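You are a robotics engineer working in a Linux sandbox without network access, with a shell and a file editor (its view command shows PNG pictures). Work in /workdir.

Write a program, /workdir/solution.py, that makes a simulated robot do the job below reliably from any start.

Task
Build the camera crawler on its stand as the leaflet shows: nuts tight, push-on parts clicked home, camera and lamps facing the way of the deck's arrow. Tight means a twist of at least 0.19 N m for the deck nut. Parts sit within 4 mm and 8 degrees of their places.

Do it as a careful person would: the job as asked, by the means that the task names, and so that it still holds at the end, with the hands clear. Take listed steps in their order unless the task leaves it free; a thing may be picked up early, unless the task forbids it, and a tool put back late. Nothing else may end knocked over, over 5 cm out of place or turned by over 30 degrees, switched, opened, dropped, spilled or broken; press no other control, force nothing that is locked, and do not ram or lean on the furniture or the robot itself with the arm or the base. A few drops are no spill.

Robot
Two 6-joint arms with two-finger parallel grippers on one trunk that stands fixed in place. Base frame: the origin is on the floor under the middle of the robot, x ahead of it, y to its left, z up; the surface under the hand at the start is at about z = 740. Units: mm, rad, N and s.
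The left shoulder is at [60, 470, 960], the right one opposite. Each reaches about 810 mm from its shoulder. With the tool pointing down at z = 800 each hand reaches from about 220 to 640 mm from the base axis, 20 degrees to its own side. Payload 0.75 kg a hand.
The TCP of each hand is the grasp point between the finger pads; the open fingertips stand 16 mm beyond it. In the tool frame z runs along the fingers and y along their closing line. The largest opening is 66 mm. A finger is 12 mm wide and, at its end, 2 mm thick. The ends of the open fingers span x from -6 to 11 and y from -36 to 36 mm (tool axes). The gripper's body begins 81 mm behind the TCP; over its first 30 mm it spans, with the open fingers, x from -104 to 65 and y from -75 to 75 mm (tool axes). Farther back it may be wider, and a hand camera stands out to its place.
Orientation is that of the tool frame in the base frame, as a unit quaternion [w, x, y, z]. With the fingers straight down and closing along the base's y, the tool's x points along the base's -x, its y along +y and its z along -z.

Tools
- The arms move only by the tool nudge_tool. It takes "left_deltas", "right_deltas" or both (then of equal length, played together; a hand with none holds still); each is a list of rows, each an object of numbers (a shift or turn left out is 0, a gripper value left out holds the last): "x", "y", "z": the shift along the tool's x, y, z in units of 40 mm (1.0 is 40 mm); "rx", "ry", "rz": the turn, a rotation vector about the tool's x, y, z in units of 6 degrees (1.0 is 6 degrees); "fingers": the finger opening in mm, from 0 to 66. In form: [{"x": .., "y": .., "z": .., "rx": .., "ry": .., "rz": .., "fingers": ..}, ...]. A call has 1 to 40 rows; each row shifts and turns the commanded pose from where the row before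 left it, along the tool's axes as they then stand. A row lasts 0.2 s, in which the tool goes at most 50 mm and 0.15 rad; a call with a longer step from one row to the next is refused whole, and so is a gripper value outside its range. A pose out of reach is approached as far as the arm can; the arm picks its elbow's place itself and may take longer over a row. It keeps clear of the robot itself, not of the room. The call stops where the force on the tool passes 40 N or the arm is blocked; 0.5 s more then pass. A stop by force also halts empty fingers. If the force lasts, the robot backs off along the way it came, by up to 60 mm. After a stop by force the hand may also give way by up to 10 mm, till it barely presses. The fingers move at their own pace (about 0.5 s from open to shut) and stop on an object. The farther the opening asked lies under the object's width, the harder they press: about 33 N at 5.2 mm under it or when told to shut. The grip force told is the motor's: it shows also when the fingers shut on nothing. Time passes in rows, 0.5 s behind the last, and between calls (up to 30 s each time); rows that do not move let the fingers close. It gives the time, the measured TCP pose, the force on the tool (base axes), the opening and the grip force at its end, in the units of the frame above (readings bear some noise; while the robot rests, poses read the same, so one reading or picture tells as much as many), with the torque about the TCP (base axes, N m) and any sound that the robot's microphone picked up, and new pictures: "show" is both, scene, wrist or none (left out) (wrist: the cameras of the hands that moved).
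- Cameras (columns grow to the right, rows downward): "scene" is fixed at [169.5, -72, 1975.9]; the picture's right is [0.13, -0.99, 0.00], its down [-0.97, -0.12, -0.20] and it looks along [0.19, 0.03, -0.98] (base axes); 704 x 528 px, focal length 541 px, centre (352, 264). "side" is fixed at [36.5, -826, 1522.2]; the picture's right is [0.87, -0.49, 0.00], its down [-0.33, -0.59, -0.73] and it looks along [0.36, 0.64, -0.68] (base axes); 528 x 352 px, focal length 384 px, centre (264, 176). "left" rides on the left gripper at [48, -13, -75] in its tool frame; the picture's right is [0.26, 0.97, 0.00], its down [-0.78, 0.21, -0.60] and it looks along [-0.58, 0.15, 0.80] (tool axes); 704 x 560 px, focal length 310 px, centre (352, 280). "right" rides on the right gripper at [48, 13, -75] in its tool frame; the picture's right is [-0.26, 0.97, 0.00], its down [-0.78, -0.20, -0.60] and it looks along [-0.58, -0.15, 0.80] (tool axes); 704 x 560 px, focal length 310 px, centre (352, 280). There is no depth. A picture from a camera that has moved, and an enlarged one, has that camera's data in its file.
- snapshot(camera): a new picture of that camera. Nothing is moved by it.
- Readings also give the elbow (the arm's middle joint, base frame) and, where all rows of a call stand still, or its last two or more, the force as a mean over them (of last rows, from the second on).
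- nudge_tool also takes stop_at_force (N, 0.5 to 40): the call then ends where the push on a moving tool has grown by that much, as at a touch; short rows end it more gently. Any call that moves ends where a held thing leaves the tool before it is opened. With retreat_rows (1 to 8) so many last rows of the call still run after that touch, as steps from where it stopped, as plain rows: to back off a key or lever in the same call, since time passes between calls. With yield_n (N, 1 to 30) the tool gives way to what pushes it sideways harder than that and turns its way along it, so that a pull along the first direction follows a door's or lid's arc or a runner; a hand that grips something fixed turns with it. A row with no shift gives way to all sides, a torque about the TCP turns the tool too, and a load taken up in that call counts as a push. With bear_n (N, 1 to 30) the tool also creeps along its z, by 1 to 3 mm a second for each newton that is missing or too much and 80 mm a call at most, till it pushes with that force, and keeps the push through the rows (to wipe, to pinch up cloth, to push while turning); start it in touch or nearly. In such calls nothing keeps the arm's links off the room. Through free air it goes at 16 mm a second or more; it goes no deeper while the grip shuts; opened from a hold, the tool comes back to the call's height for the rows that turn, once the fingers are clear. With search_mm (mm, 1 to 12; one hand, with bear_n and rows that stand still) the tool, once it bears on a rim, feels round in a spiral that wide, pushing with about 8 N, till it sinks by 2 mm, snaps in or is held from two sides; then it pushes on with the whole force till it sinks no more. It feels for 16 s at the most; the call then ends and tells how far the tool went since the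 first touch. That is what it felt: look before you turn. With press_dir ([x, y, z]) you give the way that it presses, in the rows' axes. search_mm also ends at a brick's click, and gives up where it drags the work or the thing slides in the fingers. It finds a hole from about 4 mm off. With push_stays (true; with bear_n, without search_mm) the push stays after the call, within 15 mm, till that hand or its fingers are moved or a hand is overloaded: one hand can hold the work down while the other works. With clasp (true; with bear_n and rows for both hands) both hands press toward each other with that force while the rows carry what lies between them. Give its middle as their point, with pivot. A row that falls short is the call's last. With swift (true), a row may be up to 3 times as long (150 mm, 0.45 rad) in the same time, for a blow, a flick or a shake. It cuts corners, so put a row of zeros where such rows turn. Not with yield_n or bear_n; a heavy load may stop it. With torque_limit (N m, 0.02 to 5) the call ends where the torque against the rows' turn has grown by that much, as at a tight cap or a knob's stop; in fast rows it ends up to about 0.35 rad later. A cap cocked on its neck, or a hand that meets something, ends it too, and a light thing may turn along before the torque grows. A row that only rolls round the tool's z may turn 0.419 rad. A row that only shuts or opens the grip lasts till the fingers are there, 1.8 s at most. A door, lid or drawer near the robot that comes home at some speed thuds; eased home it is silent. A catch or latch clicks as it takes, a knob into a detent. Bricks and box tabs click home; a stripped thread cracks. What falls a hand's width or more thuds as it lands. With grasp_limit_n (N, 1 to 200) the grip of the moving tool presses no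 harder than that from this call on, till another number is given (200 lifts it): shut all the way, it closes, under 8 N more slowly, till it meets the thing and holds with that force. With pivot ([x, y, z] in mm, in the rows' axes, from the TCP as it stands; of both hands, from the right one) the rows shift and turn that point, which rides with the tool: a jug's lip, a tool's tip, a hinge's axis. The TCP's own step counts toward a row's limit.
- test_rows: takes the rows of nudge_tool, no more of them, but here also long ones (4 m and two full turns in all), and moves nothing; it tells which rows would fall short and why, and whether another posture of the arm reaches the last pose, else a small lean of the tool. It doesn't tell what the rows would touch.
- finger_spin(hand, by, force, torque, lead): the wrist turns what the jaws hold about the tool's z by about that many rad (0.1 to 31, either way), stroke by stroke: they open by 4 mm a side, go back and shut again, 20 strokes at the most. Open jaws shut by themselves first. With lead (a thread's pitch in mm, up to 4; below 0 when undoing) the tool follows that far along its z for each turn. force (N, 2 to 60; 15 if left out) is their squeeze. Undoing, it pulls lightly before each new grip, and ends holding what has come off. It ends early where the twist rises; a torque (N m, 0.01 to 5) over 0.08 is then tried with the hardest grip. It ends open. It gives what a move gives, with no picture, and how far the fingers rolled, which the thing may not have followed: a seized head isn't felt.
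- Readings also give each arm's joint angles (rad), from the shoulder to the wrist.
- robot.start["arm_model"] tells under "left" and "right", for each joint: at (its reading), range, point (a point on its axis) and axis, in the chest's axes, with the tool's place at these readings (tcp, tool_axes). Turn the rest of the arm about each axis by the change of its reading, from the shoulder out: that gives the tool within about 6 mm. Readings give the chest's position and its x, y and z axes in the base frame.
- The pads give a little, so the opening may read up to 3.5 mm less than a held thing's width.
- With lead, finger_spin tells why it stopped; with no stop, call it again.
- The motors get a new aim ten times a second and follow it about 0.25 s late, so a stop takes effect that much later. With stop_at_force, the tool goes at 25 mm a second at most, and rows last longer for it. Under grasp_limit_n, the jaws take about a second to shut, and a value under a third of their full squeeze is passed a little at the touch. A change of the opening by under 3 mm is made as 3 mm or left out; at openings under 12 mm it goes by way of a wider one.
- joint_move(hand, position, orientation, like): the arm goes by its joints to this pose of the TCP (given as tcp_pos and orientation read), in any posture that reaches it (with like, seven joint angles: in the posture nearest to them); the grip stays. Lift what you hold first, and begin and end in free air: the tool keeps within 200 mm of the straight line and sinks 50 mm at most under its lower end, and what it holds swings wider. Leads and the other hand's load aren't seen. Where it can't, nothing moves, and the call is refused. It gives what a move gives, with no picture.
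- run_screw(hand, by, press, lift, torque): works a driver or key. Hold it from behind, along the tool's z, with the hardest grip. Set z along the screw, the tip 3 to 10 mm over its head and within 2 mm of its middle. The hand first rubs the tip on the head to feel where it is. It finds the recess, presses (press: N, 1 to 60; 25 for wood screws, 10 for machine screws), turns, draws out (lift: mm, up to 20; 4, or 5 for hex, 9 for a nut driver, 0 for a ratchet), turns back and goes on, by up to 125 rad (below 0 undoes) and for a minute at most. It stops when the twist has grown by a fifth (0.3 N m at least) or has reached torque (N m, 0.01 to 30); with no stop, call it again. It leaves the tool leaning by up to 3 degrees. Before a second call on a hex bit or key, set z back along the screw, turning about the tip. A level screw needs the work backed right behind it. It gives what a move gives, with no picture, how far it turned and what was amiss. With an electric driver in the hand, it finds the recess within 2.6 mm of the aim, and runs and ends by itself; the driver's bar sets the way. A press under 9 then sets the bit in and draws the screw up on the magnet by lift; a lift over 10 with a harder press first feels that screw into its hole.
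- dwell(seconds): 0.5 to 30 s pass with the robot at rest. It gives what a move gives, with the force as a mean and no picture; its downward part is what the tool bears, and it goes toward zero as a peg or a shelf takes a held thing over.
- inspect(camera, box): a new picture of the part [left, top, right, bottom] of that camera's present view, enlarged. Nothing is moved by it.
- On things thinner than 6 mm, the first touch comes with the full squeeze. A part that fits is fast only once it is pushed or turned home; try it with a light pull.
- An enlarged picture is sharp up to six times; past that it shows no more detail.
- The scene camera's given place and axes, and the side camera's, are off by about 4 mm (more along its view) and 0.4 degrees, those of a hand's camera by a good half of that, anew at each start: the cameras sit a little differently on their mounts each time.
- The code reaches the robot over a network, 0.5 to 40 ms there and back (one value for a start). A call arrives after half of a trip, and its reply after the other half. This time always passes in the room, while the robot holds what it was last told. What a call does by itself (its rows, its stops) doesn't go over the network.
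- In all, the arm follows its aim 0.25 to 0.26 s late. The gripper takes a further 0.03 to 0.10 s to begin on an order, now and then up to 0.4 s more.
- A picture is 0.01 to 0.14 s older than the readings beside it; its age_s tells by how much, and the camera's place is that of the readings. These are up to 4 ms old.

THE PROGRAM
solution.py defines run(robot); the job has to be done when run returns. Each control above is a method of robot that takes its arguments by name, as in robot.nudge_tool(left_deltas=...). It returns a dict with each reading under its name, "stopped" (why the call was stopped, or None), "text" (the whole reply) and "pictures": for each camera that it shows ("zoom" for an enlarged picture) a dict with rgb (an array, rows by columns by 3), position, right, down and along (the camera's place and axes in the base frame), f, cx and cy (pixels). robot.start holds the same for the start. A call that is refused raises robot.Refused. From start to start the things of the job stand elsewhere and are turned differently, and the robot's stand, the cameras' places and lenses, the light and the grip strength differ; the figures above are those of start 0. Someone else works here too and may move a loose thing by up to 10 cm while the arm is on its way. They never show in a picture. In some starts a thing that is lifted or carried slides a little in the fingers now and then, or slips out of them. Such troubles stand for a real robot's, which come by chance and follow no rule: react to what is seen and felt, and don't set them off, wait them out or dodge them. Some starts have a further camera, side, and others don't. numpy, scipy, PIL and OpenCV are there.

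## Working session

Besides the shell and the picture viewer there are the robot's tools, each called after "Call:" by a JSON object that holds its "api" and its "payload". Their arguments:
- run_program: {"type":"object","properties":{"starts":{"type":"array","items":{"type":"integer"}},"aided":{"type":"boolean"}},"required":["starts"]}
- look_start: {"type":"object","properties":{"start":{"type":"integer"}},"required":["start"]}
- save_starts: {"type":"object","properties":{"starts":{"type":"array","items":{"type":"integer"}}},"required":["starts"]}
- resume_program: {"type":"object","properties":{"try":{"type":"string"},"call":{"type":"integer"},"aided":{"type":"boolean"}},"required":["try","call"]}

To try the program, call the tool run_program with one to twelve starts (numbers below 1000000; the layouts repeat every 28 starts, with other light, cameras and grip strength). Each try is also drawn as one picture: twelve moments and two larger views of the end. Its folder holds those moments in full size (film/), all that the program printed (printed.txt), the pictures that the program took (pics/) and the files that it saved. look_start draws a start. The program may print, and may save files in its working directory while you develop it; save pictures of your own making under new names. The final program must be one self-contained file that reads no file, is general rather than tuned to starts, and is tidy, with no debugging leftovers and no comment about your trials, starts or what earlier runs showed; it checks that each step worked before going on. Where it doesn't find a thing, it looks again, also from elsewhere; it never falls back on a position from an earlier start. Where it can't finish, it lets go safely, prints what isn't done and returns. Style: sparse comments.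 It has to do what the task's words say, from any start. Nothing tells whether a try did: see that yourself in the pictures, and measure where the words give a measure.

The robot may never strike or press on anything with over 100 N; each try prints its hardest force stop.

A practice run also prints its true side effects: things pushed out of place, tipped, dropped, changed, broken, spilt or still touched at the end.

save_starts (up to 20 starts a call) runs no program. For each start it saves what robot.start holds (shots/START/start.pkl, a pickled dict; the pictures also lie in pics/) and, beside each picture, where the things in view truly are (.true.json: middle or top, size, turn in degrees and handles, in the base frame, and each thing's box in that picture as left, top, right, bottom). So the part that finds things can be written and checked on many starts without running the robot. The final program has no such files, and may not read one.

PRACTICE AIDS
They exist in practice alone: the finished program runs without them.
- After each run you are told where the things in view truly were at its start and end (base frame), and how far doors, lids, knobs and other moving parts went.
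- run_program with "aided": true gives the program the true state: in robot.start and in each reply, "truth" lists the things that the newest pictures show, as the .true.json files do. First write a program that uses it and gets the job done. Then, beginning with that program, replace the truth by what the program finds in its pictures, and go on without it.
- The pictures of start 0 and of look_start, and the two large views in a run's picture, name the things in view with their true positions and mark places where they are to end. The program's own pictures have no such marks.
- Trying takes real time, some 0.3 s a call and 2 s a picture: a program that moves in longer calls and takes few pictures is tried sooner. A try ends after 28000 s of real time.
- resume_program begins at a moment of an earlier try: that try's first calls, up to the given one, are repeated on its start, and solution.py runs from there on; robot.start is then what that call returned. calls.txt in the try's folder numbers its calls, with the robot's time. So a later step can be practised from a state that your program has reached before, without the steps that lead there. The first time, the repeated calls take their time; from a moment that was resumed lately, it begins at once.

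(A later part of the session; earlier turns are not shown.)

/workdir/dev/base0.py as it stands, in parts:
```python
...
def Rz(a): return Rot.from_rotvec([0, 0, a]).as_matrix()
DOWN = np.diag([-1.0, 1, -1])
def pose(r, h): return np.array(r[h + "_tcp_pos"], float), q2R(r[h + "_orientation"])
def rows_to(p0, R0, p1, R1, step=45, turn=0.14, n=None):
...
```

Call:
{"api": "run_program", "payload": {"starts": [2,3,4,5,6,7,8,9,10,11,12,13], "aided": true}}

```text
start 2: the program ran to its end; ended at 4 s after 11 calls; force stops 0; side effects: none; picture: runs/005_start2/film.png
truly, at the start (base frame, mm): work stand middle [579.0, 162.0, 768.0], turned 95.0 degrees; crawler chassis middle [483.0, 593.0, 778.0], turned -91.0 degrees; drive wheel unit middle [498.0, -45.0, 772.0], turned 140.0 degrees; drive wheel unit middle [529.0, -189.0, 787.0], turned -90.0 degrees; drive wheel unit middle [619.0, -101.0, 787.0], turned -90.0 degrees; drive wheel unit middle [619.0, -189.0, 787.0], turned -90.0 degrees; battery pack middle [417.0, 373.0, 762.0], turned -91.0 degrees; crawler bumper middle [371.0, -222.0, 759.0], turned -54.0 degrees; crawler bumper middle [337.0, -391.0, 750.0], turned -173.0 degrees; crawler deck middle [554.0, 371.0, 769.0], turned -1.0 degrees; roll bar middle [517.0, -263.0, 799.0], turned 0.0 degrees; roll bar middle [517.0, -309.0, 799.0], turned 0.0 degrees; radio receiver middle [363.0, 18.0, 752.0], turned 15.0 degrees; mast camera middle [681.0, -369.0, 760.0], turned -32.0 degrees; deck nut middle [419.0, -310.0, 761.0], turned -21.0 degrees; deck nut middle [431.0, -417.0, 752.0], turned -81.0 degrees
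truly, at the end (base frame, mm): work stand middle [579.0, 162.0, 768.0], turned 95.0 degrees; crawler chassis middle [483.0, 593.0, 778.0], turned -91.0 degrees; drive wheel unit middle [498.0, -45.0, 772.0], turned 140.0 degrees; drive wheel unit middle [529.0, -189.0, 787.0], turned -90.0 degrees; drive wheel unit middle [619.0, -101.0, 787.0], turned -90.0 degrees; drive wheel unit middle [619.0, -189.0, 787.0], turned -90.0 degrees; battery pack middle [417.0, 373.0, 762.0], turned -91.0 degrees; crawler bumper middle [371.0, -222.0, 759.0], turned -54.0 degrees; crawler bumper middle [337.0, -391.0, 750.0], turned -173.0 degrees; crawler deck middle [554.0, 371.0, 769.0], turned -1.0 degrees; roll bar middle [517.0, -263.0, 799.0], turned 0.0 degrees; roll bar middle [517.0, -309.0, 799.0], turned 0.0 degrees; radio receiver middle [363.0, 18.0, 752.0], turned 15.0 degrees; mast camera middle [681.0, -369.0, 760.0], turned -32.0 degrees; deck nut middle [419.0, -310.0, 761.0], turned -21.0 degrees; deck nut middle [431.0, -417.0, 752.0], turned -81.0 degrees

start 3: the program ran to its end; ended at 4 s after 8 calls; force stops 0; side effects: none; picture: runs/005_start3/film.png
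truly, at the start (base frame, mm): work stand middle [535.0, 34.0, 768.0], turned -121.0 degrees; crawler chassis middle [522.0, 577.0, 777.0], turned 6.0 degrees; drive wheel unit middle [384.0, 62.0, 768.0], turned -149.0 degrees; drive wheel unit middle [479.0, -239.0, 787.0], turned -90.0 degrees; drive wheel unit middle [569.0, -151.0, 787.0], turned -90.0 degrees; drive wheel unit middle [569.0, -239.0, 787.0], turned -90.0 degrees; battery pack middle [405.0, 467.0, 762.0], turned 28.0 degrees; crawler bumper middle [405.0, -447.0, 750.0], turned -37.0 degrees; crawler bumper middle [294.0, -327.0, 759.0], turned -176.0 degrees; crawler deck middle [545.0, 357.0, 769.0], turned 0.0 degrees; roll bar middle [467.0, -313.0, 799.0], turned 0.0 degrees; roll bar middle [467.0, -359.0, 799.0], turned 0.0 degrees; radio receiver middle [329.0, 470.0, 761.0], turned 49.0 degrees; mast camera middle [598.0, -396.0, 760.0], turned 11.0 degrees; deck nut middle [266.0, -222.0, 752.0], turned 30.0 degrees; deck nut middle [415.0, -101.0, 752.0], turned -91.0 degrees
truly, at the end (base frame, mm): work stand middle [535.0, 34.0, 768.0], turned -121.0 degrees; crawler chassis middle [522.0, 577.0, 777.0], turned 6.0 degrees; drive wheel unit middle [384.0, 62.0, 768.0], turned -149.0 degrees; drive wheel unit middle [479.0, -239.0, 787.0], turned -90.0 degrees; drive wheel unit middle [569.0, -151.0, 787.0], turned -90.0 degrees; drive wheel unit middle [569.0, -239.0, 787.0], turned -90.0 degrees; battery pack middle [405.0, 467.0, 762.0], turned 28.0 degrees; crawler bumper middle [405.0, -447.0, 750.0], turned -37.0 degrees; crawler bumper middle [294.0, -327.0, 759.0], turned -176.0 degrees; crawler deck middle [545.0, 357.0, 769.0], turned 0.0 degrees; roll bar middle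 [467.0, -313.0, 799.0], turned 0.0 degrees; roll bar middle [467.0, -359.0, 799.0], turned 0.0 degrees; radio receiver middle [329.0, 470.0, 761.0], turned 49.0 degrees; mast camera middle [598.0, -396.0, 760.0], turned 11.0 degrees; deck nut middle [266.0, -222.0, 752.0], turned 30.0 degrees; deck nut middle [415.0, -101.0, 752.0], turned -91.0 degrees

start 4: the program ran to its end; ended at 4 s after 8 calls; force stops 0; side effects: none; picture: runs/005_start4/film.png
truly, at the start (base frame, mm): work stand middle [521.0, 21.0, 768.0], turned -90.0 degrees; crawler chassis middle [502.0, 465.0, 777.0], turned 170.0 degrees; drive wheel unit middle [366.0, -119.0, 768.0], turned -163.0 degrees; drive wheel unit middle [527.0, -285.0, 787.0], turned -91.0 degrees; drive wheel unit middle [619.0, -199.0, 787.0], turned -91.0 degrees; drive wheel unit middle [617.0, -287.0, 787.0], turned -91.0 degrees; battery pack middle [410.0, 216.0, 762.0], turned 84.0 degrees; crawler bumper middle [783.0, -473.0, 750.0], turned -118.0 degrees; crawler bumper middle [340.0, -366.0, 759.0], turned -96.0 degrees; crawler deck middle [555.0, 243.0, 769.0], turned -2.0 degrees; roll bar middle [514.0, -359.0, 799.0], turned -1.0 degrees; roll bar middle [513.0, -405.0, 799.0], turned -1.0 degrees; radio receiver middle [419.0, 132.0, 752.0], turned -83.0 degrees; mast camera middle [584.0, -488.0, 760.0], turned -139.0 degrees; deck nut middle [401.0, -11.0, 752.0], turned -12.0 degrees; deck nut middle [377.0, -280.0, 761.0], turned -55.0 degrees
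truly, at the end (base frame, mm): work stand middle [521.0, 21.0, 768.0], turned -90.0 degrees; crawler chassis middle [502.0, 465.0, 777.0], turned 170.0 degrees; drive wheel unit middle [366.0, -119.0, 768.0], turned -163.0 degrees; drive wheel unit middle [527.0, -285.0, 787.0], turned -91.0 degrees; drive wheel unit middle [619.0, -199.0, 787.0], turned -91.0 degrees; drive wheel unit middle [617.0, -287.0, 787.0], turned -91.0 degrees; battery pack middle [410.0, 216.0, 762.0], turned 84.0 degrees; crawler bumper middle [783.0, -473.0, 750.0], turned -118.0 degrees; crawler bumper middle [340.0, -366.0, 759.0], turned -96.0 degrees; crawler deck middle [555.0, 243.0, 769.0], turned -2.0 degrees; roll bar middle [514.0, -359.0, 799.0], turned -1.0 degrees; roll bar middle [513.0, -405.0, 799.0], turned -1.0 degrees; radio receiver middle [419.0, 132.0, 752.0], turned -83.0 degrees; mast camera middle [584.0, -488.0, 760.0], turned -139.0 degrees; deck nut middle [401.0, -11.0, 752.0], turned -12.0 degrees; deck nut middle [377.0, -280.0, 761.0], turned -55.0 degrees

start 5: the program ran to its end; ended at 4 s after 11 calls; force stops 0; side effects: none; picture: runs/005_start5/film.png
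truly, at the start (base frame, mm): work stand middle [520.0, 20.0, 768.0], turned -90.0 degrees; crawler chassis middle [462.0, 469.0, 776.0], turned -1.0 degrees; drive wheel unit middle [515.0, -137.0, 768.0], turned 93.0 degrees; drive wheel unit middle [529.0, -289.0, 787.0], turned -90.0 degrees; drive wheel unit middle [623.0, -40.0, 768.0], turned 7.0 degrees; drive wheel unit middle [619.0, -289.0, 787.0], turned -90.0 degrees; battery pack middle [426.0, 244.0, 762.0], turned -91.0 degrees; crawler bumper middle [304.0, -408.0, 750.0], turned 173.0 degrees; crawler bumper middle [413.0, -530.0, 750.0], turned 79.0 degrees; crawler deck middle [563.0, 241.0, 769.0], turned -1.0 degrees; roll bar middle [517.0, -363.0, 799.0], turned 0.0 degrees; roll bar middle [517.0, -409.0, 799.0], turned 0.0 degrees; radio receiver middle [305.0, 410.0, 752.0], turned -174.0 degrees; mast camera middle [674.0, -404.0, 760.0], turned 110.0 degrees; deck nut middle [418.0, -15.0, 752.0], turned -63.0 degrees; deck nut middle [409.0, 45.0, 752.0], turned -128.0 degrees
truly, at the end (base frame, mm): work stand middle [520.0, 20.0, 768.0], turned -90.0 degrees; crawler chassis middle [462.0, 469.0, 776.0], turned -1.0 degrees; drive wheel unit middle [515.0, -137.0, 768.0], turned 93.0 degrees; drive wheel unit middle [529.0, -289.0, 787.0], turned -90.0 degrees; drive wheel unit middle [623.0, -40.0, 768.0], turned 7.0 degrees; drive wheel unit middle [619.0, -289.0, 787.0], turned -90.0 degrees; battery pack middle [426.0, 244.0, 762.0], turned -91.0 degrees; crawler bumper middle [304.0, -408.0, 750.0], turned 173.0 degrees; crawler bumper middle [413.0, -530.0, 750.0], turned 79.0 degrees; crawler deck middle [563.0, 241.0, 769.0], turned -1.0 degrees; roll bar middle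 [517.0, -363.0, 799.0], turned 0.0 degrees; roll bar middle [517.0, -409.0, 799.0], turned 0.0 degrees; radio receiver middle [305.0, 410.0, 752.0], turned -174.0 degrees; mast camera middle [674.0, -404.0, 760.0], turned 110.0 degrees; deck nut middle [418.0, -15.0, 752.0], turned -63.0 degrees; deck nut middle [409.0, 45.0, 752.0], turned -128.0 degrees

start 6: the program ran to its end; ended at 4 s after 11 calls; force stops 0; side effects: none; picture: runs/005_start6/film.png
truly, at the start (base frame, mm): work stand middle [513.0, 52.0, 768.0], turned 171.0 degrees; crawler chassis middle [539.0, 455.0, 779.0], turned -6.0 degrees; drive wheel unit middle [466.0, -121.0, 768.0], turned -145.0 degrees; drive wheel unit middle [529.0, -289.0, 787.0], turned -90.0 degrees; drive wheel unit middle [336.0, -213.0, 772.0], turned 90.0 degrees; drive wheel unit middle [690.0, -437.0, 770.0], turned 26.0 degrees; battery pack middle [405.0, 284.0, 762.0], turned -97.0 degrees; crawler bumper middle [549.0, -517.0, 750.0], turned -125.0 degrees; crawler bumper middle [345.0, -533.0, 750.0], turned 172.0 degrees; crawler deck middle [541.0, 268.0, 769.0], turned -7.0 degrees; roll bar middle [517.0, -363.0, 799.0], turned 0.0 degrees; roll bar middle [517.0, -409.0, 799.0], turned 0.0 degrees; radio receiver middle [355.0, 389.0, 761.0], turned -89.0 degrees; mast camera middle [485.0, -205.0, 769.0], turned -6.0 degrees; deck nut middle [315.0, -293.0, 752.0], turned -170.0 degrees; deck nut middle [336.0, -369.0, 761.0], turned 133.0 degrees
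truly, at the end (base frame, mm): work stand middle [513.0, 52.0, 768.0], turned 171.0 degrees; crawler chassis middle [539.0, 455.0, 779.0], turned -6.0 degrees; drive wheel unit middle [466.0, -121.0, 768.0], turned -145.0 degrees; drive wheel unit middle [529.0, -289.0, 787.0], turned -90.0 degrees; drive wheel unit middle [336.0, -213.0, 772.0], turned 90.0 degrees; drive wheel unit middle [690.0, -437.0, 770.0], turned 26.0 degrees; battery pack middle [405.0, 284.0, 762.0], turned -97.0 degrees; crawler bumper middle [549.0, -517.0, 750.0], turned -125.0 degrees; crawler bumper middle [345.0, -533.0, 750.0], turned 172.0 degrees; crawler deck middle [541.0, 268.0, 769.0], turned -7.0 degrees; roll bar middle [517.0, -363.0, 799.0], turned 0.0 degrees; roll bar middle [517.0, -409.0, 799.0], turned 0.0 degrees; radio receiver middle [355.0, 389.0, 761.0], turned -89.0 degrees; mast camera middle [485.0, -205.0, 769.0], turned -6.0 degrees; deck nut middle [315.0, -293.0, 752.0], turned -170.0 degrees; deck nut middle [336.0, -369.0, 761.0], turned 133.0 degrees

start 7: the program ran to its end; ended at 3 s after 8 calls; force stops 0; side effects: none; picture: runs/005_start7/film.png
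truly, at the start (base frame, mm): work stand middle [541.0, 52.0, 768.0], turned 168.0 degrees; crawler chassis middle [456.0, 420.0, 779.0], turned -173.0 degrees; drive wheel unit middle [348.0, -111.0, 769.0], turned 34.0 degrees; drive wheel unit middle [529.0, -289.0, 787.0], turned -90.0 degrees; drive wheel unit middle [619.0, -201.0, 787.0], turned -90.0 degrees; drive wheel unit middle [619.0, -289.0, 787.0], turned -90.0 degrees; battery pack middle [422.0, 242.0, 762.0], turned -84.0 degrees; crawler bumper middle [586.0, -94.0, 750.0], turned 23.0 degrees; crawler bumper middle [335.0, -377.0, 759.0], turned 155.0 degrees; crawler deck middle [558.0, 256.0, 769.0], turned 6.0 degrees; roll bar middle [517.0, -363.0, 799.0], turned 0.0 degrees; roll bar middle [517.0, -409.0, 799.0], turned 0.0 degrees; radio receiver middle [308.0, 305.0, 757.0], turned 103.0 degrees; mast camera middle [636.0, -463.0, 761.0], turned -144.0 degrees; deck nut middle [512.0, -478.0, 752.0], turned -32.0 degrees; deck nut middle [304.0, -80.0, 752.0], turned -16.0 degrees
truly, at the end (base frame, mm): work stand middle [541.0, 52.0, 768.0], turned 168.0 degrees; crawler chassis middle [456.0, 420.0, 779.0], turned -173.0 degrees; drive wheel unit middle [348.0, -111.0, 769.0], turned 34.0 degrees; drive wheel unit middle [529.0, -289.0, 787.0], turned -90.0 degrees; drive wheel unit middle [619.0, -201.0, 787.0], turned -90.0 degrees; drive wheel unit middle [619.0, -289.0, 787.0], turned -90.0 degrees; battery pack middle [422.0, 242.0, 762.0], turned -84.0 degrees; crawler bumper middle [586.0, -94.0, 750.0], turned 23.0 degrees; crawler bumper middle [335.0, -377.0, 759.0], turned 155.0 degrees; crawler deck middle [558.0, 256.0, 769.0], turned 6.0 degrees; roll bar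 middle [517.0, -363.0, 799.0], turned 0.0 degrees; roll bar middle [517.0, -409.0, 799.0], turned 0.0 degrees; radio receiver middle [308.0, 305.0, 757.0], turned 103.0 degrees; mast camera middle [636.0, -463.0, 761.0], turned -144.0 degrees; deck nut middle [512.0, -478.0, 752.0], turned -32.0 degrees; deck nut middle [304.0, -80.0, 752.0], turned -16.0 degrees

start 8: the program ran to its end; ended at 4 s after 11 calls; force stops 0; side effects: none; picture: runs/005_start8/film.png
truly, at the start (base frame, mm): work stand middle [521.0, 130.0, 768.0], turned -94.0 degrees; crawler chassis middle [443.0, 580.0, 777.0], turned 170.0 degrees; drive wheel unit middle [492.0, -35.0, 772.0], turned 171.0 degrees; drive wheel unit middle [529.0, -189.0, 787.0], turned -90.0 degrees; drive wheel unit middle [652.0, -384.0, 769.0], turned 174.0 degrees; drive wheel unit middle [619.0, -189.0, 787.0], turned -90.0 degrees; battery pack middle [420.0, 362.0, 762.0], turned -90.0 degrees; crawler bumper middle [338.0, -234.0, 759.0], turned 31.0 degrees; crawler bumper middle [352.0, -406.0, 750.0], turned 3.0 degrees; crawler deck middle [600.0, 339.0, 767.0], turned -82.0 degrees; roll bar middle [517.0, -263.0, 799.0], turned 0.0 degrees; roll bar middle [517.0, -309.0, 799.0], turned 0.0 degrees; radio receiver middle [302.0, 439.0, 752.0], turned -178.0 degrees; mast camera middle [540.0, -395.0, 760.0], turned -170.0 degrees; deck nut middle [471.0, -357.0, 752.0], turned 84.0 degrees; deck nut middle [412.0, 114.0, 752.0], turned -55.0 degrees
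truly, at the end (base frame, mm): work stand middle [521.0, 130.0, 768.0], turned -94.0 degrees; crawler chassis middle [443.0, 580.0, 777.0], turned 170.0 degrees; drive wheel unit middle [492.0, -35.0, 772.0], turned 171.0 degrees; drive wheel unit middle [529.0, -189.0, 787.0], turned -90.0 degrees; drive wheel unit middle [652.0, -384.0, 769.0], turned 174.0 degrees; drive wheel unit middle [619.0, -189.0, 787.0], turned -90.0 degrees; battery pack middle [420.0, 362.0, 762.0], turned -90.0 degrees; crawler bumper middle [338.0, -234.0, 759.0], turned 31.0 degrees; crawler bumper middle [352.0, -406.0, 750.0], turned 3.0 degrees; crawler deck middle [600.0, 339.0, 767.0], turned -82.0 degrees; roll bar middle [517.0, -263.0, 799.0], turned 0.0 degrees; roll bar middle [517.0, -309.0, 799.0], turned 0.0 degrees; radio receiver middle [302.0, 439.0, 752.0], turned -178.0 degrees; mast camera middle [540.0, -395.0, 760.0], turned -170.0 degrees; deck nut middle [471.0, -357.0, 752.0], turned 84.0 degrees; deck nut middle [412.0, 114.0, 752.0], turned -55.0 degrees

start 9: the program ran to its end; ended at 4 s after 11 calls; force stops 0; side effects: none; picture: runs/005_start9/film.png
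truly, at the start (base frame, mm): work stand middle [520.0, 120.0, 768.0], turned -90.0 degrees; crawler chassis middle [530.0, 610.0, 777.0], turned -169.0 degrees; drive wheel unit middle [529.0, -101.0, 787.0], turned -90.0 degrees; drive wheel unit middle [529.0, -189.0, 787.0], turned -90.0 degrees; drive wheel unit middle [620.0, 38.0, 768.0], turned 180.0 degrees; drive wheel unit middle [619.0, -189.0, 787.0], turned -90.0 degrees; battery pack middle [416.0, 323.0, 762.0], turned -105.0 degrees; crawler bumper middle [573.0, -433.0, 750.0], turned -7.0 degrees; crawler bumper middle [383.0, -311.0, 759.0], turned -90.0 degrees; crawler deck middle [558.0, 384.0, 769.0], turned 2.0 degrees; roll bar middle [517.0, -263.0, 799.0], turned 0.0 degrees; roll bar middle [517.0, -309.0, 799.0], turned 0.0 degrees; radio receiver middle [331.0, 367.0, 761.0], turned 150.0 degrees; mast camera middle [665.0, -371.0, 760.0], turned -10.0 degrees; deck nut middle [412.0, 110.0, 752.0], turned 118.0 degrees; deck nut middle [334.0, -84.0, 761.0], turned -35.0 degrees
truly, at the end (base frame, mm): work stand middle [520.0, 120.0, 768.0], turned -90.0 degrees; crawler chassis middle [530.0, 610.0, 777.0], turned -169.0 degrees; drive wheel unit middle [529.0, -101.0, 787.0], turned -90.0 degrees; drive wheel unit middle [529.0, -189.0, 787.0], turned -90.0 degrees; drive wheel unit middle [620.0, 38.0, 768.0], turned 180.0 degrees; drive wheel unit middle [619.0, -189.0, 787.0], turned -90.0 degrees; battery pack middle [416.0, 323.0, 762.0], turned -105.0 degrees; crawler bumper middle [573.0, -433.0, 750.0], turned -7.0 degrees; crawler bumper middle [383.0, -311.0, 759.0], turned -90.0 degrees; crawler deck middle [558.0, 384.0, 769.0], turned 2.0 degrees; roll bar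 middle [517.0, -263.0, 799.0], turned 0.0 degrees; roll bar middle [517.0, -309.0, 799.0], turned 0.0 degrees; radio receiver middle [331.0, 367.0, 761.0], turned 150.0 degrees; mast camera middle [665.0, -371.0, 760.0], turned -10.0 degrees; deck nut middle [412.0, 110.0, 752.0], turned 118.0 degrees; deck nut middle [334.0, -84.0, 761.0], turned -35.0 degrees

start 10: the program ran to its end; ended at 4 s after 11 calls; force stops 0; side effects: none; picture: runs/005_start10/film.png
truly, at the start (base frame, mm): work stand middle [564.0, 138.0, 768.0], turned 114.0 degrees; crawler chassis middle [475.0, 547.0, 779.0], turned 93.0 degrees; drive wheel unit middle [500.0, -34.0, 772.0], turned -176.0 degrees; drive wheel unit middle [533.0, -189.0, 787.0], turned -90.0 degrees; drive wheel unit middle [623.0, -101.0, 787.0], turned -90.0 degrees; drive wheel unit middle [387.0, -264.0, 777.0], turned -112.0 degrees; battery pack middle [424.0, 352.0, 762.0], turned -85.0 degrees; crawler bumper middle [663.0, -308.0, 759.0], turned -64.0 degrees; crawler bumper middle [398.0, -366.0, 755.0], turned -139.0 degrees; crawler deck middle [560.0, 365.0, 769.0], turned 5.0 degrees; roll bar middle [521.0, -263.0, 799.0], turned 0.0 degrees; roll bar middle [521.0, -309.0, 799.0], turned 0.0 degrees; radio receiver middle [328.0, 293.0, 759.0], turned 88.0 degrees; mast camera middle [615.0, -365.0, 760.0], turned 29.0 degrees; deck nut middle [394.0, 221.0, 752.0], turned 56.0 degrees; deck nut middle [397.0, 51.0, 752.0], turned -78.0 degrees
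truly, at the end (base frame, mm): work stand middle [564.0, 138.0, 768.0], turned 114.0 degrees; crawler chassis middle [475.0, 547.0, 779.0], turned 93.0 degrees; drive wheel unit middle [500.0, -34.0, 772.0], turned -176.0 degrees; drive wheel unit middle [533.0, -189.0, 787.0], turned -90.0 degrees; drive wheel unit middle [623.0, -101.0, 787.0], turned -90.0 degrees; drive wheel unit middle [387.0, -264.0, 777.0], turned -112.0 degrees; battery pack middle [424.0, 352.0, 762.0], turned -85.0 degrees; crawler bumper middle [663.0, -308.0, 759.0], turned -64.0 degrees; crawler bumper middle [398.0, -366.0, 755.0], turned -139.0 degrees; crawler deck middle [560.0, 365.0, 769.0], turned 5.0 degrees; roll bar middle [521.0, -263.0, 799.0], turned 0.0 degrees; roll bar middle [521.0, -309.0, 799.0], turned 0.0 degrees; radio receiver middle [328.0, 293.0, 759.0], turned 88.0 degrees; mast camera middle [615.0, -365.0, 760.0], turned 29.0 degrees; deck nut middle [394.0, 221.0, 752.0], turned 56.0 degrees; deck nut middle [397.0, 51.0, 752.0], turned -78.0 degrees

start 11: the program ran to its end; ended at 4 s after 8 calls; force stops 0; side effects: none; picture: runs/005_start11/film.png
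truly, at the start (base frame, mm): work stand middle [560.0, 325.0, 768.0], turned -21.0 degrees; crawler chassis middle [491.0, 774.0, 778.0], turned -56.0 degrees; drive wheel unit middle [529.0, 99.0, 787.0], turned -90.0 degrees; drive wheel unit middle [529.0, 11.0, 787.0], turned -90.0 degrees; drive wheel unit middle [619.0, 99.0, 787.0], turned -90.0 degrees; drive wheel unit middle [619.0, 11.0, 787.0], turned -90.0 degrees; battery pack middle [410.0, 499.0, 762.0], turned -113.0 degrees; crawler bumper middle [380.0, -214.0, 750.0], turned -72.0 degrees; crawler bumper middle [362.0, -120.0, 759.0], turned -63.0 degrees; crawler deck middle [557.0, 548.0, 769.0], turned 0.0 degrees; roll bar middle [517.0, -63.0, 799.0], turned 0.0 degrees; roll bar middle [517.0, -109.0, 799.0], turned 0.0 degrees; radio receiver middle [353.0, 306.0, 752.0], turned -39.0 degrees; mast camera middle [432.0, 185.0, 760.0], turned -113.0 degrees; deck nut middle [611.0, 200.0, 752.0], turned -17.0 degrees; deck nut middle [332.0, 80.0, 761.0], turned -26.0 degrees
truly, at the end (base frame, mm): work stand middle [560.0, 325.0, 768.0], turned -21.0 degrees; crawler chassis middle [491.0, 774.0, 778.0], turned -56.0 degrees; drive wheel unit middle [529.0, 99.0, 787.0], turned -90.0 degrees; drive wheel unit middle [529.0, 11.0, 787.0], turned -90.0 degrees; drive wheel unit middle [619.0, 99.0, 787.0], turned -90.0 degrees; drive wheel unit middle [619.0, 11.0, 787.0], turned -90.0 degrees; battery pack middle [410.0, 499.0, 762.0], turned -113.0 degrees; crawler bumper middle [380.0, -214.0, 750.0], turned -72.0 degrees; crawler bumper middle [362.0, -120.0, 759.0], turned -63.0 degrees; crawler deck middle [557.0, 548.0, 769.0], turned 0.0 degrees; roll bar middle [517.0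, -63.0, 799.0], turned 0.0 degrees; roll bar middle [517.0, -109.0, 799.0], turned 0.0 degrees; radio receiver middle [353.0, 306.0, 752.0], turned -39.0 degrees; mast camera middle [432.0, 185.0, 760.0], turned -113.0 degrees; deck nut middle [611.0, 200.0, 752.0], turned -17.0 degrees; deck nut middle [332.0, 80.0, 761.0], turned -26.0 degrees

start 12: the program ran to its end; ended at 4 s after 8 calls; force stops 0; side effects: none; picture: runs/005_start12/film.png
truly, at the start (base frame, mm): work stand middle [515.0, 44.0, 768.0], turned 174.0 degrees; crawler chassis middle [512.0, 469.0, 779.0], turned -111.0 degrees; drive wheel unit middle [479.0, -151.0, 787.0], turned -90.0 degrees; drive wheel unit middle [479.0, -239.0, 787.0], turned -90.0 degrees; drive wheel unit middle [569.0, -151.0, 787.0], turned -90.0 degrees; drive wheel unit middle [569.0, -239.0, 787.0], turned -90.0 degrees; battery pack middle [356.0, 345.0, 762.0], turned -98.0 degrees; crawler bumper middle [325.0, 56.0, 750.0], turned 95.0 degrees; crawler bumper middle [660.0, -437.0, 750.0], turned 85.0 degrees; crawler deck middle [500.0, 257.0, 769.0], turned -13.0 degrees; roll bar middle [467.0, -313.0, 799.0], turned 0.0 degrees; roll bar middle [467.0, -359.0, 799.0], turned 0.0 degrees; radio receiver middle [352.0, 168.0, 752.0], turned -91.0 degrees; mast camera middle [360.0, -429.0, 759.0], turned -162.0 degrees; deck nut middle [313.0, 5.0, 752.0], turned 124.0 degrees; deck nut middle [388.0, -311.0, 761.0], turned 70.0 degrees
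truly, at the end (base frame, mm): work stand middle [515.0, 44.0, 768.0], turned 174.0 degrees; crawler chassis middle [512.0, 469.0, 779.0], turned -111.0 degrees; drive wheel unit middle [479.0, -151.0, 787.0], turned -90.0 degrees; drive wheel unit middle [479.0, -239.0, 787.0], turned -90.0 degrees; drive wheel unit middle [569.0, -151.0, 787.0], turned -90.0 degrees; drive wheel unit middle [569.0, -239.0, 787.0], turned -90.0 degrees; battery pack middle [356.0, 345.0, 762.0], turned -98.0 degrees; crawler bumper middle [325.0, 56.0, 750.0], turned 95.0 degrees; crawler bumper middle [660.0, -437.0, 750.0], turned 85.0 degrees; crawler deck middle [500.0, 257.0, 769.0], turned -13.0 degrees; roll bar middle [467.0, -313.0, 799.0], turned 0.0 degrees; roll bar middle [467.0, -359.0, 799.0], turned 0.0 degrees; radio receiver middle [352.0, 168.0, 752.0], turned -91.0 degrees; mast camera middle [360.0, -429.0, 759.0], turned -162.0 degrees; deck nut middle [313.0, 5.0, 752.0], turned 124.0 degrees; deck nut middle [388.0, -311.0, 761.0], turned 70.0 degrees

start 13: the program ran to its end; ended at 4 s after 8 calls; force stops 0; side effects: none; picture: runs/005_start13/film.png
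truly, at the start (base frame, mm): work stand middle [489.0, 58.0, 768.0], turned -135.0 degrees; crawler chassis middle [429.0, 461.0, 779.0], turned 1.0 degrees; drive wheel unit middle [322.0, -38.0, 768.0], turned -117.0 degrees; drive wheel unit middle [479.0, -239.0, 787.0], turned -90.0 degrees; drive wheel unit middle [569.0, -151.0, 787.0], turned -90.0 degrees; drive wheel unit middle [569.0, -239.0, 787.0], turned -90.0 degrees; battery pack middle [357.0, 321.0, 762.0], turned -89.0 degrees; crawler bumper middle [507.0, -448.0, 750.0], turned -18.0 degrees; crawler bumper middle [286.0, -379.0, 759.0], turned -7.0 degrees; crawler deck middle [494.0, 324.0, 769.0], turned 1.0 degrees; roll bar middle [467.0, -313.0, 799.0], turned 0.0 degrees; roll bar middle [467.0, -359.0, 799.0], turned 0.0 degrees; radio receiver middle [610.0, 197.0, 752.0], turned 28.0 degrees; mast camera middle [654.0, -348.0, 760.0], turned 33.0 degrees; deck nut middle [352.0, -415.0, 752.0], turned 176.0 degrees; deck nut middle [619.0, -77.0, 752.0], turned -24.0 degrees
truly, at the end (base frame, mm): work stand middle [489.0, 58.0, 768.0], turned -135.0 degrees; crawler chassis middle [429.0, 461.0, 779.0], turned 1.0 degrees; drive wheel unit middle [322.0, -38.0, 768.0], turned -117.0 degrees; drive wheel unit middle [479.0, -239.0, 787.0], turned -90.0 degrees; drive wheel unit middle [569.0, -151.0, 787.0], turned -90.0 degrees; drive wheel unit middle [569.0, -239.0, 787.0], turned -90.0 degrees; battery pack middle [357.0, 321.0, 762.0], turned -89.0 degrees; crawler bumper middle [507.0, -448.0, 750.0], turned -18.0 degrees; crawler bumper middle [286.0, -379.0, 759.0], turned -7.0 degrees; crawler deck middle [494.0, 324.0, 769.0], turned 1.0 degrees; roll bar middle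 [467.0, -313.0, 799.0], turned 0.0 degrees; roll bar middle [467.0, -359.0, 799.0], turned 0.0 degrees; radio receiver middle [610.0, 197.0, 752.0], turned 28.0 degrees; mast camera middle [654.0, -348.0, 760.0], turned 33.0 degrees; deck nut middle [352.0, -415.0, 752.0], turned 176.0 degrees; deck nut middle [619.0, -77.0, 752.0], turned -24.0 degrees
```

```bash
cd /workdir; cat > dev/util.py <<'EOF'
import json,glob,os,numpy as np,cv2
from PIL import Image
np.set_printoptions(precision=2, suppress=True, linewidth=200)
def load(png):
    c=json.load(open(png[:-4]+'.json'))
    for k in ('position','right','down','along'): c[k]=np.array(c[k],float)
    c['rgb']=np.array(Image.open(png).convert('RGB'))
    return c
def proj(c,P):
    d=np.asarray(P,float)-c['position']; z=d@c['along']
    return np.stack([c['cx']+c['f']*(d@c['right'])/z,c['cy']+c['f']*(d@c['down'])/z],-1)
def ortho(cs,x0=220,x1=820,y0=-640,y1=900,z=750,s=1.0):
    X,Y=np.meshgrid(np.arange(x1,x0,-s),np.arange(y1,y0,-s),indexing='ij')
    P=np.stack([X,Y,np.full_like(X,z)],-1)
    out=np.zeros(X.shape+(3,),np.uint8)
    for c in cs:
        uv=(proj(c,P)-0.5).astype(np.float32); h,w=c['rgb'].shape[:2]
        m=(uv[...,0]>=0)&(uv[...,0]<=w-1)&(uv[...,1]>=0)&(uv[...,1]<=h-1)
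        out[m]=cv2.remap(c['rgb'],uv[...,0],uv[...,1],cv2.INTER_LINEAR)[m]
    return out
def save(im,name='m'): Image.fromarray(im).save(f'/workdir/pics/{name}.png')
def tile(ims,cols):
    h=max(i.shape[0] for i in ims);w=max(i.shape[1] for i in ims)
    W=np.zeros((h*((len(ims)+cols-1)//cols),w*min(cols,len(ims)),3),np.uint8)
    for k,i in enumerate(ims): W[(k//cols)*h:(k//cols)*h+i.shape[0],(k%cols)*w:(k%cols)*w+i.shape[1]]=i
    return W
EOF
python3 - <<'EOF'
import sys; sys.path.insert(0,'dev')
from util import *
ims=[]
for s in range(14):
    d=glob.glob(f'runs/00[45]_start{s}')[0]
    o=ortho([load(f) for f in [d+'/pics/002_scene.png']+sorted(glob.glob(d+'/pics/*zoom.png'))],y0=-620,y1=760,x0=240,x1=780,s=1.4)
    cv2.putText(o,str(s),(5,25),0,0.8,(255,0,0),2); ims.append(o)
save(tile(ims[:8],2),'m'); save(tile(ims[8:],2),'m2')
EOF
```

```text
(no output)
```

View /workdir/pics/m.png

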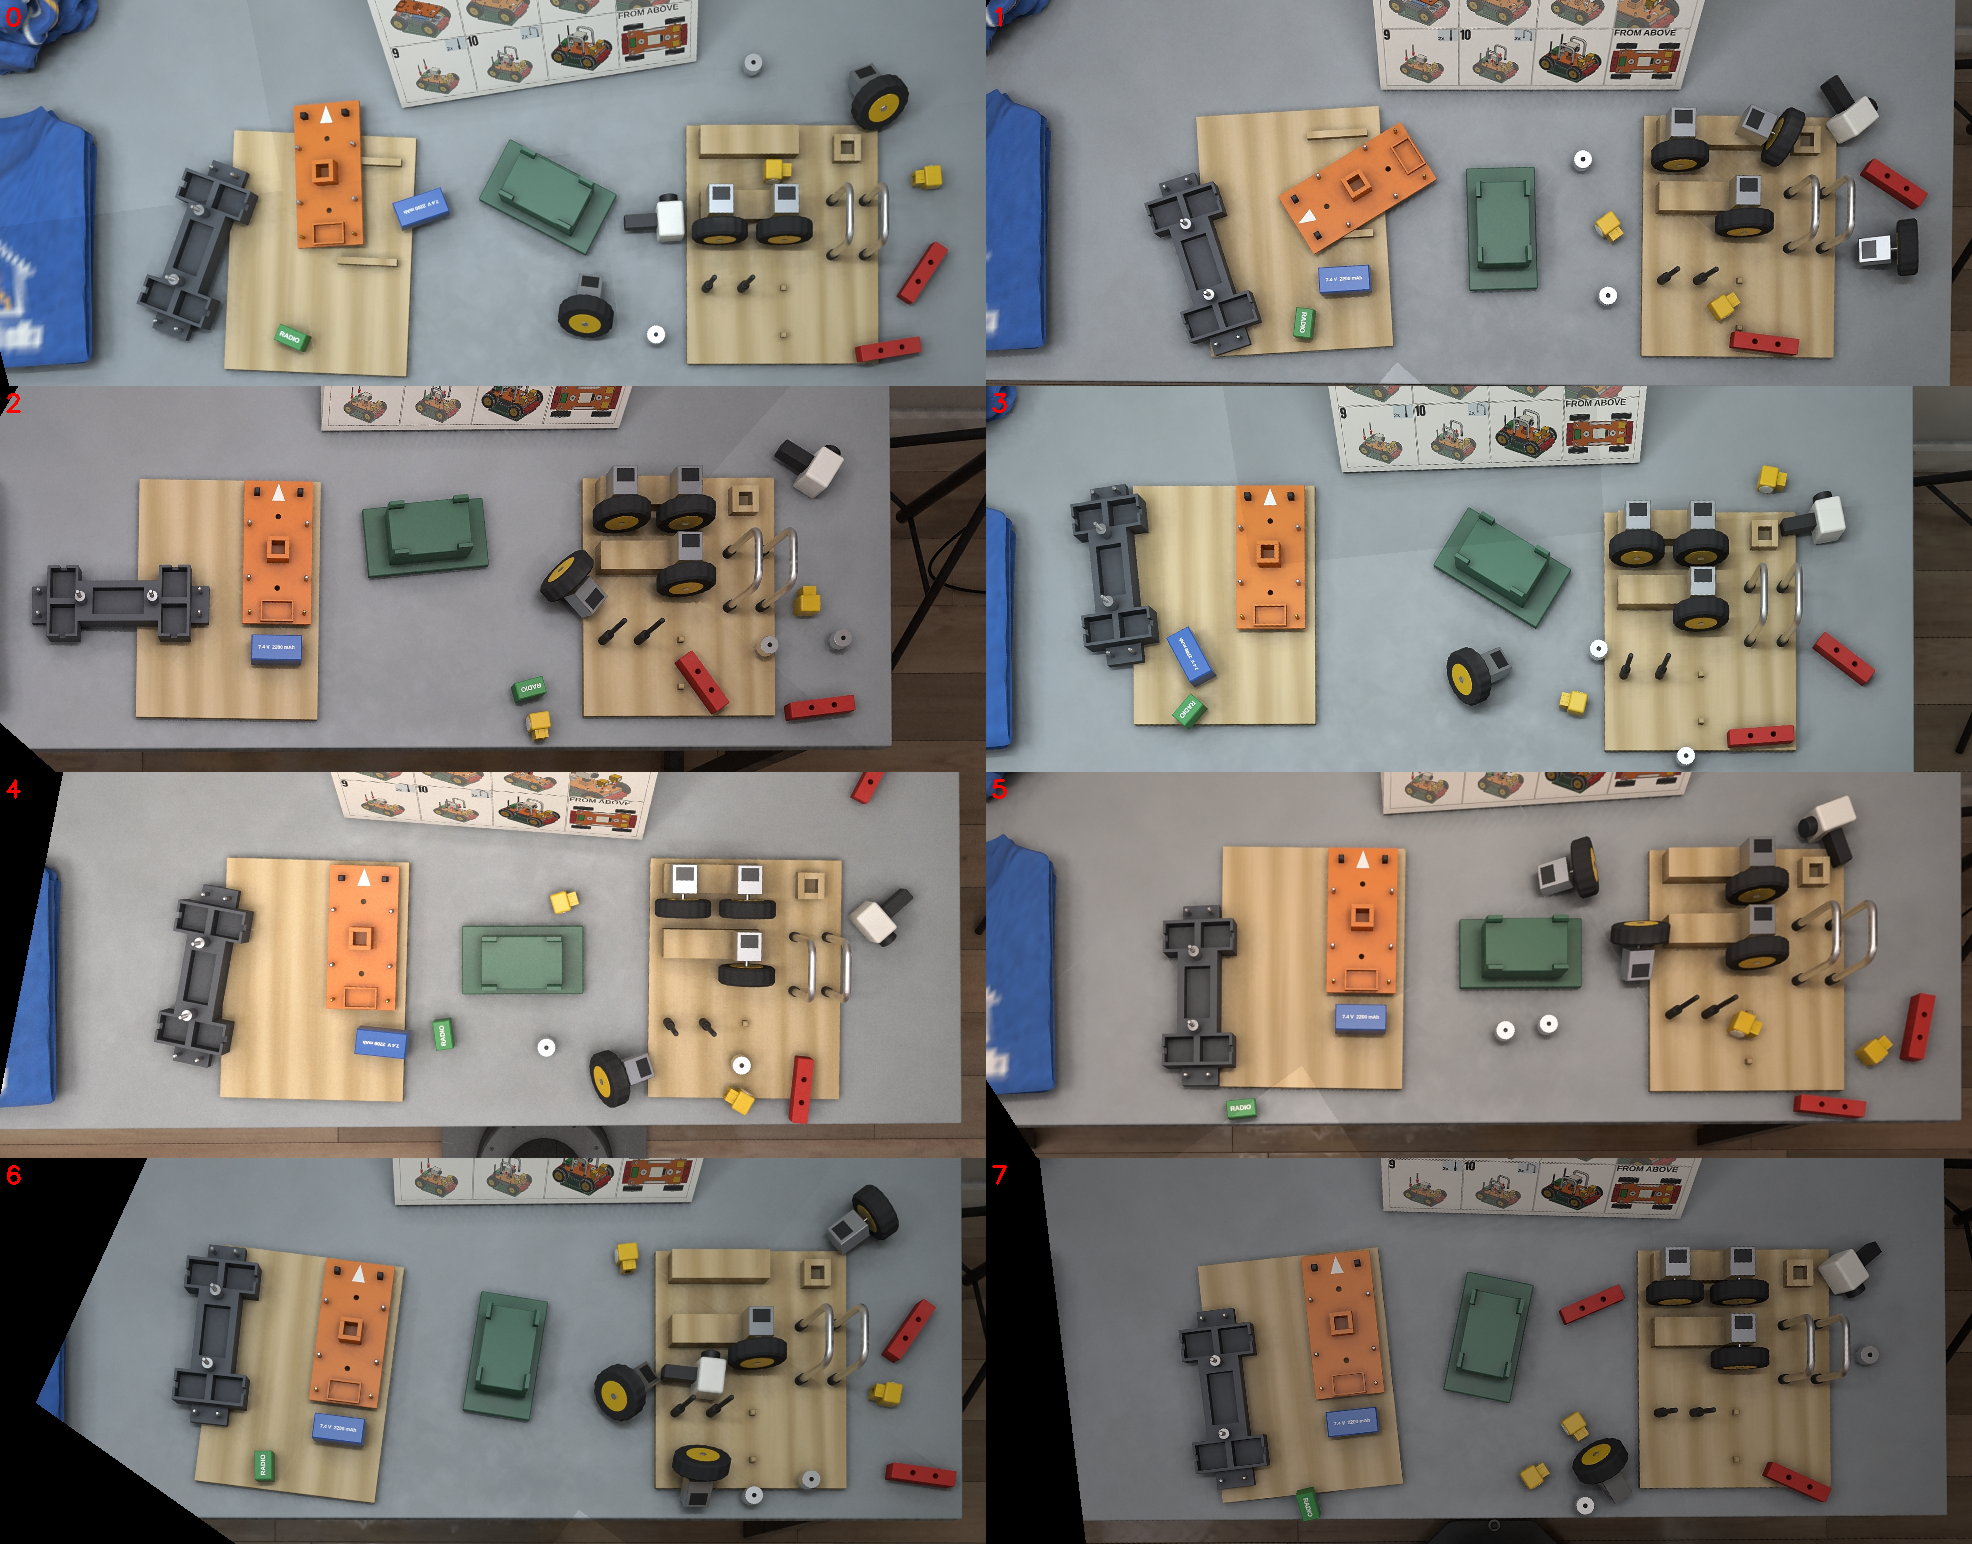

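View /workdir/pics/m2.png

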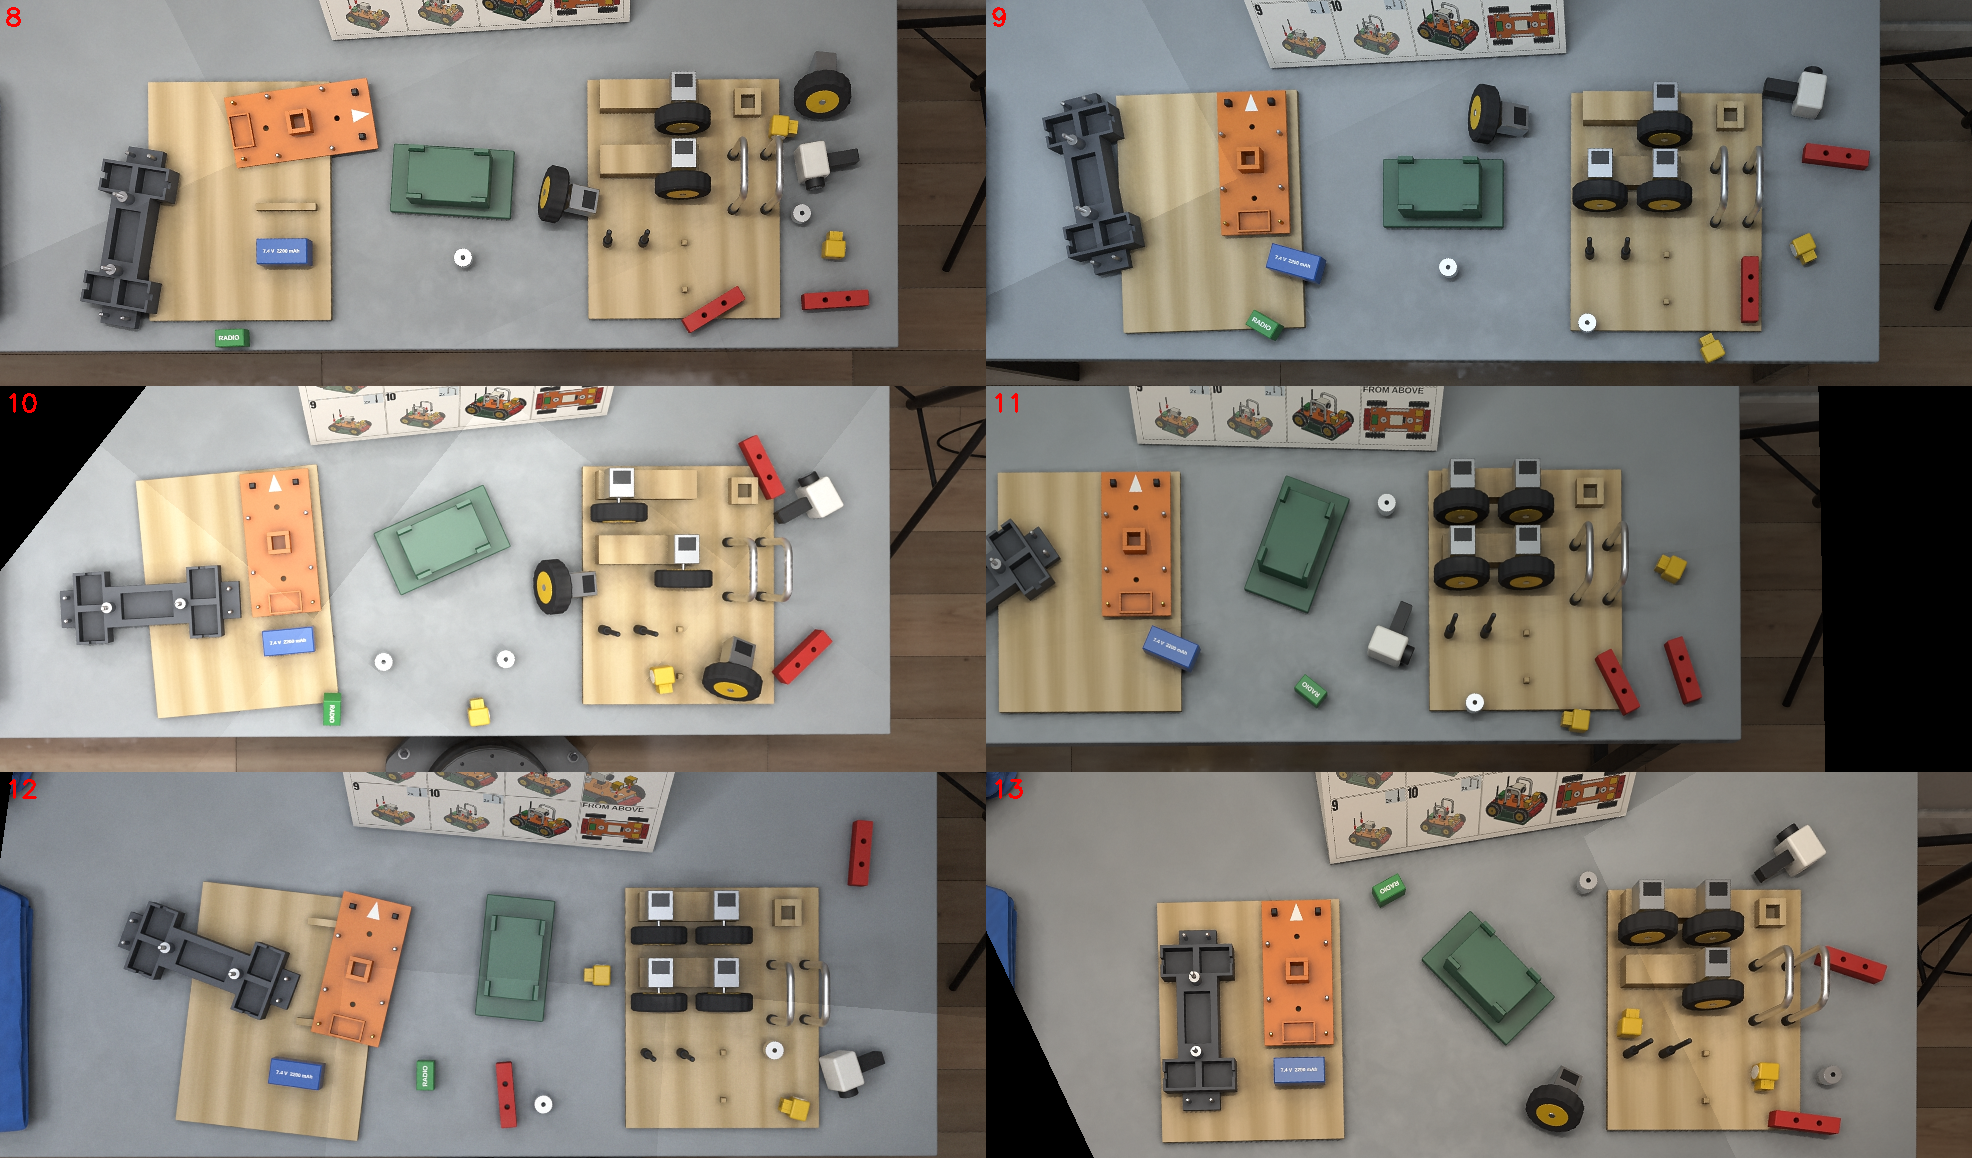

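```bash
cd /workdir; cat >> dev/base0.py <<'EOF'
def Ry(a): return Rot.from_rotvec([0, a, 0]).as_matrix()
def Rx(a): return Rot.from_rotvec([a, 0, 0]).as_matrix()
SH = {"left": np.array([60., 470, 960]), "right": np.array([60., -470, 960])}
def outward(h, p, tilt=0., spin=0.):
    az = np.arctan2(p[1] - SH[h][1], p[0] - SH[h][0])
    return Rz(az) @ Ry(np.pi - np.radians(tilt)) @ Rz(np.radians(spin))
class Rb:
    def __init__(s, robot): s.robot = robot; s.r = robot.start
    def go(s, h, p, R, fingers=None, **kw):
        p0, R0 = pose(s.r, h)
        rows = rows_to(p0, R0, np.array(p, float), R, **{k: kw.pop(k) for k in ("step", "turn", "n") if k in kw})
        if fingers is not None:
            for x in rows: x["fingers"] = fingers
        while rows:
            s.r = s.robot.nudge_tool(**{h + "_deltas": rows[:40]}, **kw); rows = rows[40:]
        return s.r
    def park(s):
        rows = {}
        for h, g in (("left", 1), ("right", -1)):
            p, R = pose(s.r, h)
            rows[h+"_deltas"] = rows_to(p, R, np.array([70, g*210., 1050]), Rz(-g*1.2) @ DOWN, n=14)
        s.r = s.robot.nudge_tool(**rows)
    def zoom(s, cam, P, size, c=None):
        c = c or s.robot.snapshot(camera=cam)["pictures"][cam]
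        d = np.array(P) - c["position"]; z = d @ c["along"]
        u, v = c["cx"] + c["f"] * d @ c["right"] / z, c["cy"] + c["f"] * d @ c["down"] / z
        H, W = c["rgb"].shape[:2]
        w = min(W, max(W / 6, size * c["f"] / z * W / H)); hh = w * H / W
        u = np.clip(u, w / 2, W - w / 2); v = np.clip(v, hh / 2, H - hh / 2)
        return s.robot.inspect(camera=cam, box=[float(u - w / 2), float(v - hh / 2), float(u + w / 2), float(v + hh / 2)])
EOF
cat dev/base0.py > solution.py; cat >> solution.py <<'EOF'
def run(robot):
    b = Rb(robot); b.park(); h = "right"
    P = np.array([400., -200, 950]); R = outward(h, P)
    def rep(tag):
        p, Q = pose(b.r, h)
        print(tag, round(b.r["clock"],1), p - P, np.degrees(Rot.from_matrix(Q @ R.T).as_rotvec()), b.r[h + "_ft_force"], b.r["stopped"])
    b.go(h, P, R); rep("go")
    for i in range(3):
        b.r = robot.nudge_tool(right_deltas=[{}]); rep("zero")
    b.r = robot.dwell(seconds=2); rep("dwell")
    for i in range(3):
        b.go(h, P, R); rep("again")
    def shift(d, n=1, extra=0):
        p, Q = pose(b.r, h); e = Q.T @ np.array(d, float) / 40 / n
        b.r = robot.nudge_tool(right_deltas=[dict(x=float(e[0]), y=float(e[1]), z=float(e[2]))] * n + [{}] * extra); rep(f"shift {d}")
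    for d in ([1, 0, 0], [0, 1, 0], [0, 0, -1]):
        for i in range(5): shift(d)
        for i in range(6): shift([-x for x in d])
    shift([5, 0, 0]); shift([-5, 0, 0]); shift([0, 0, 10]); shift([0, 0, -10]); shift([0, 0, -10], 5); shift([0, 0, -10], 5, 4)
    print(b.r["text"])
EOF
```

```text
(no output)
```

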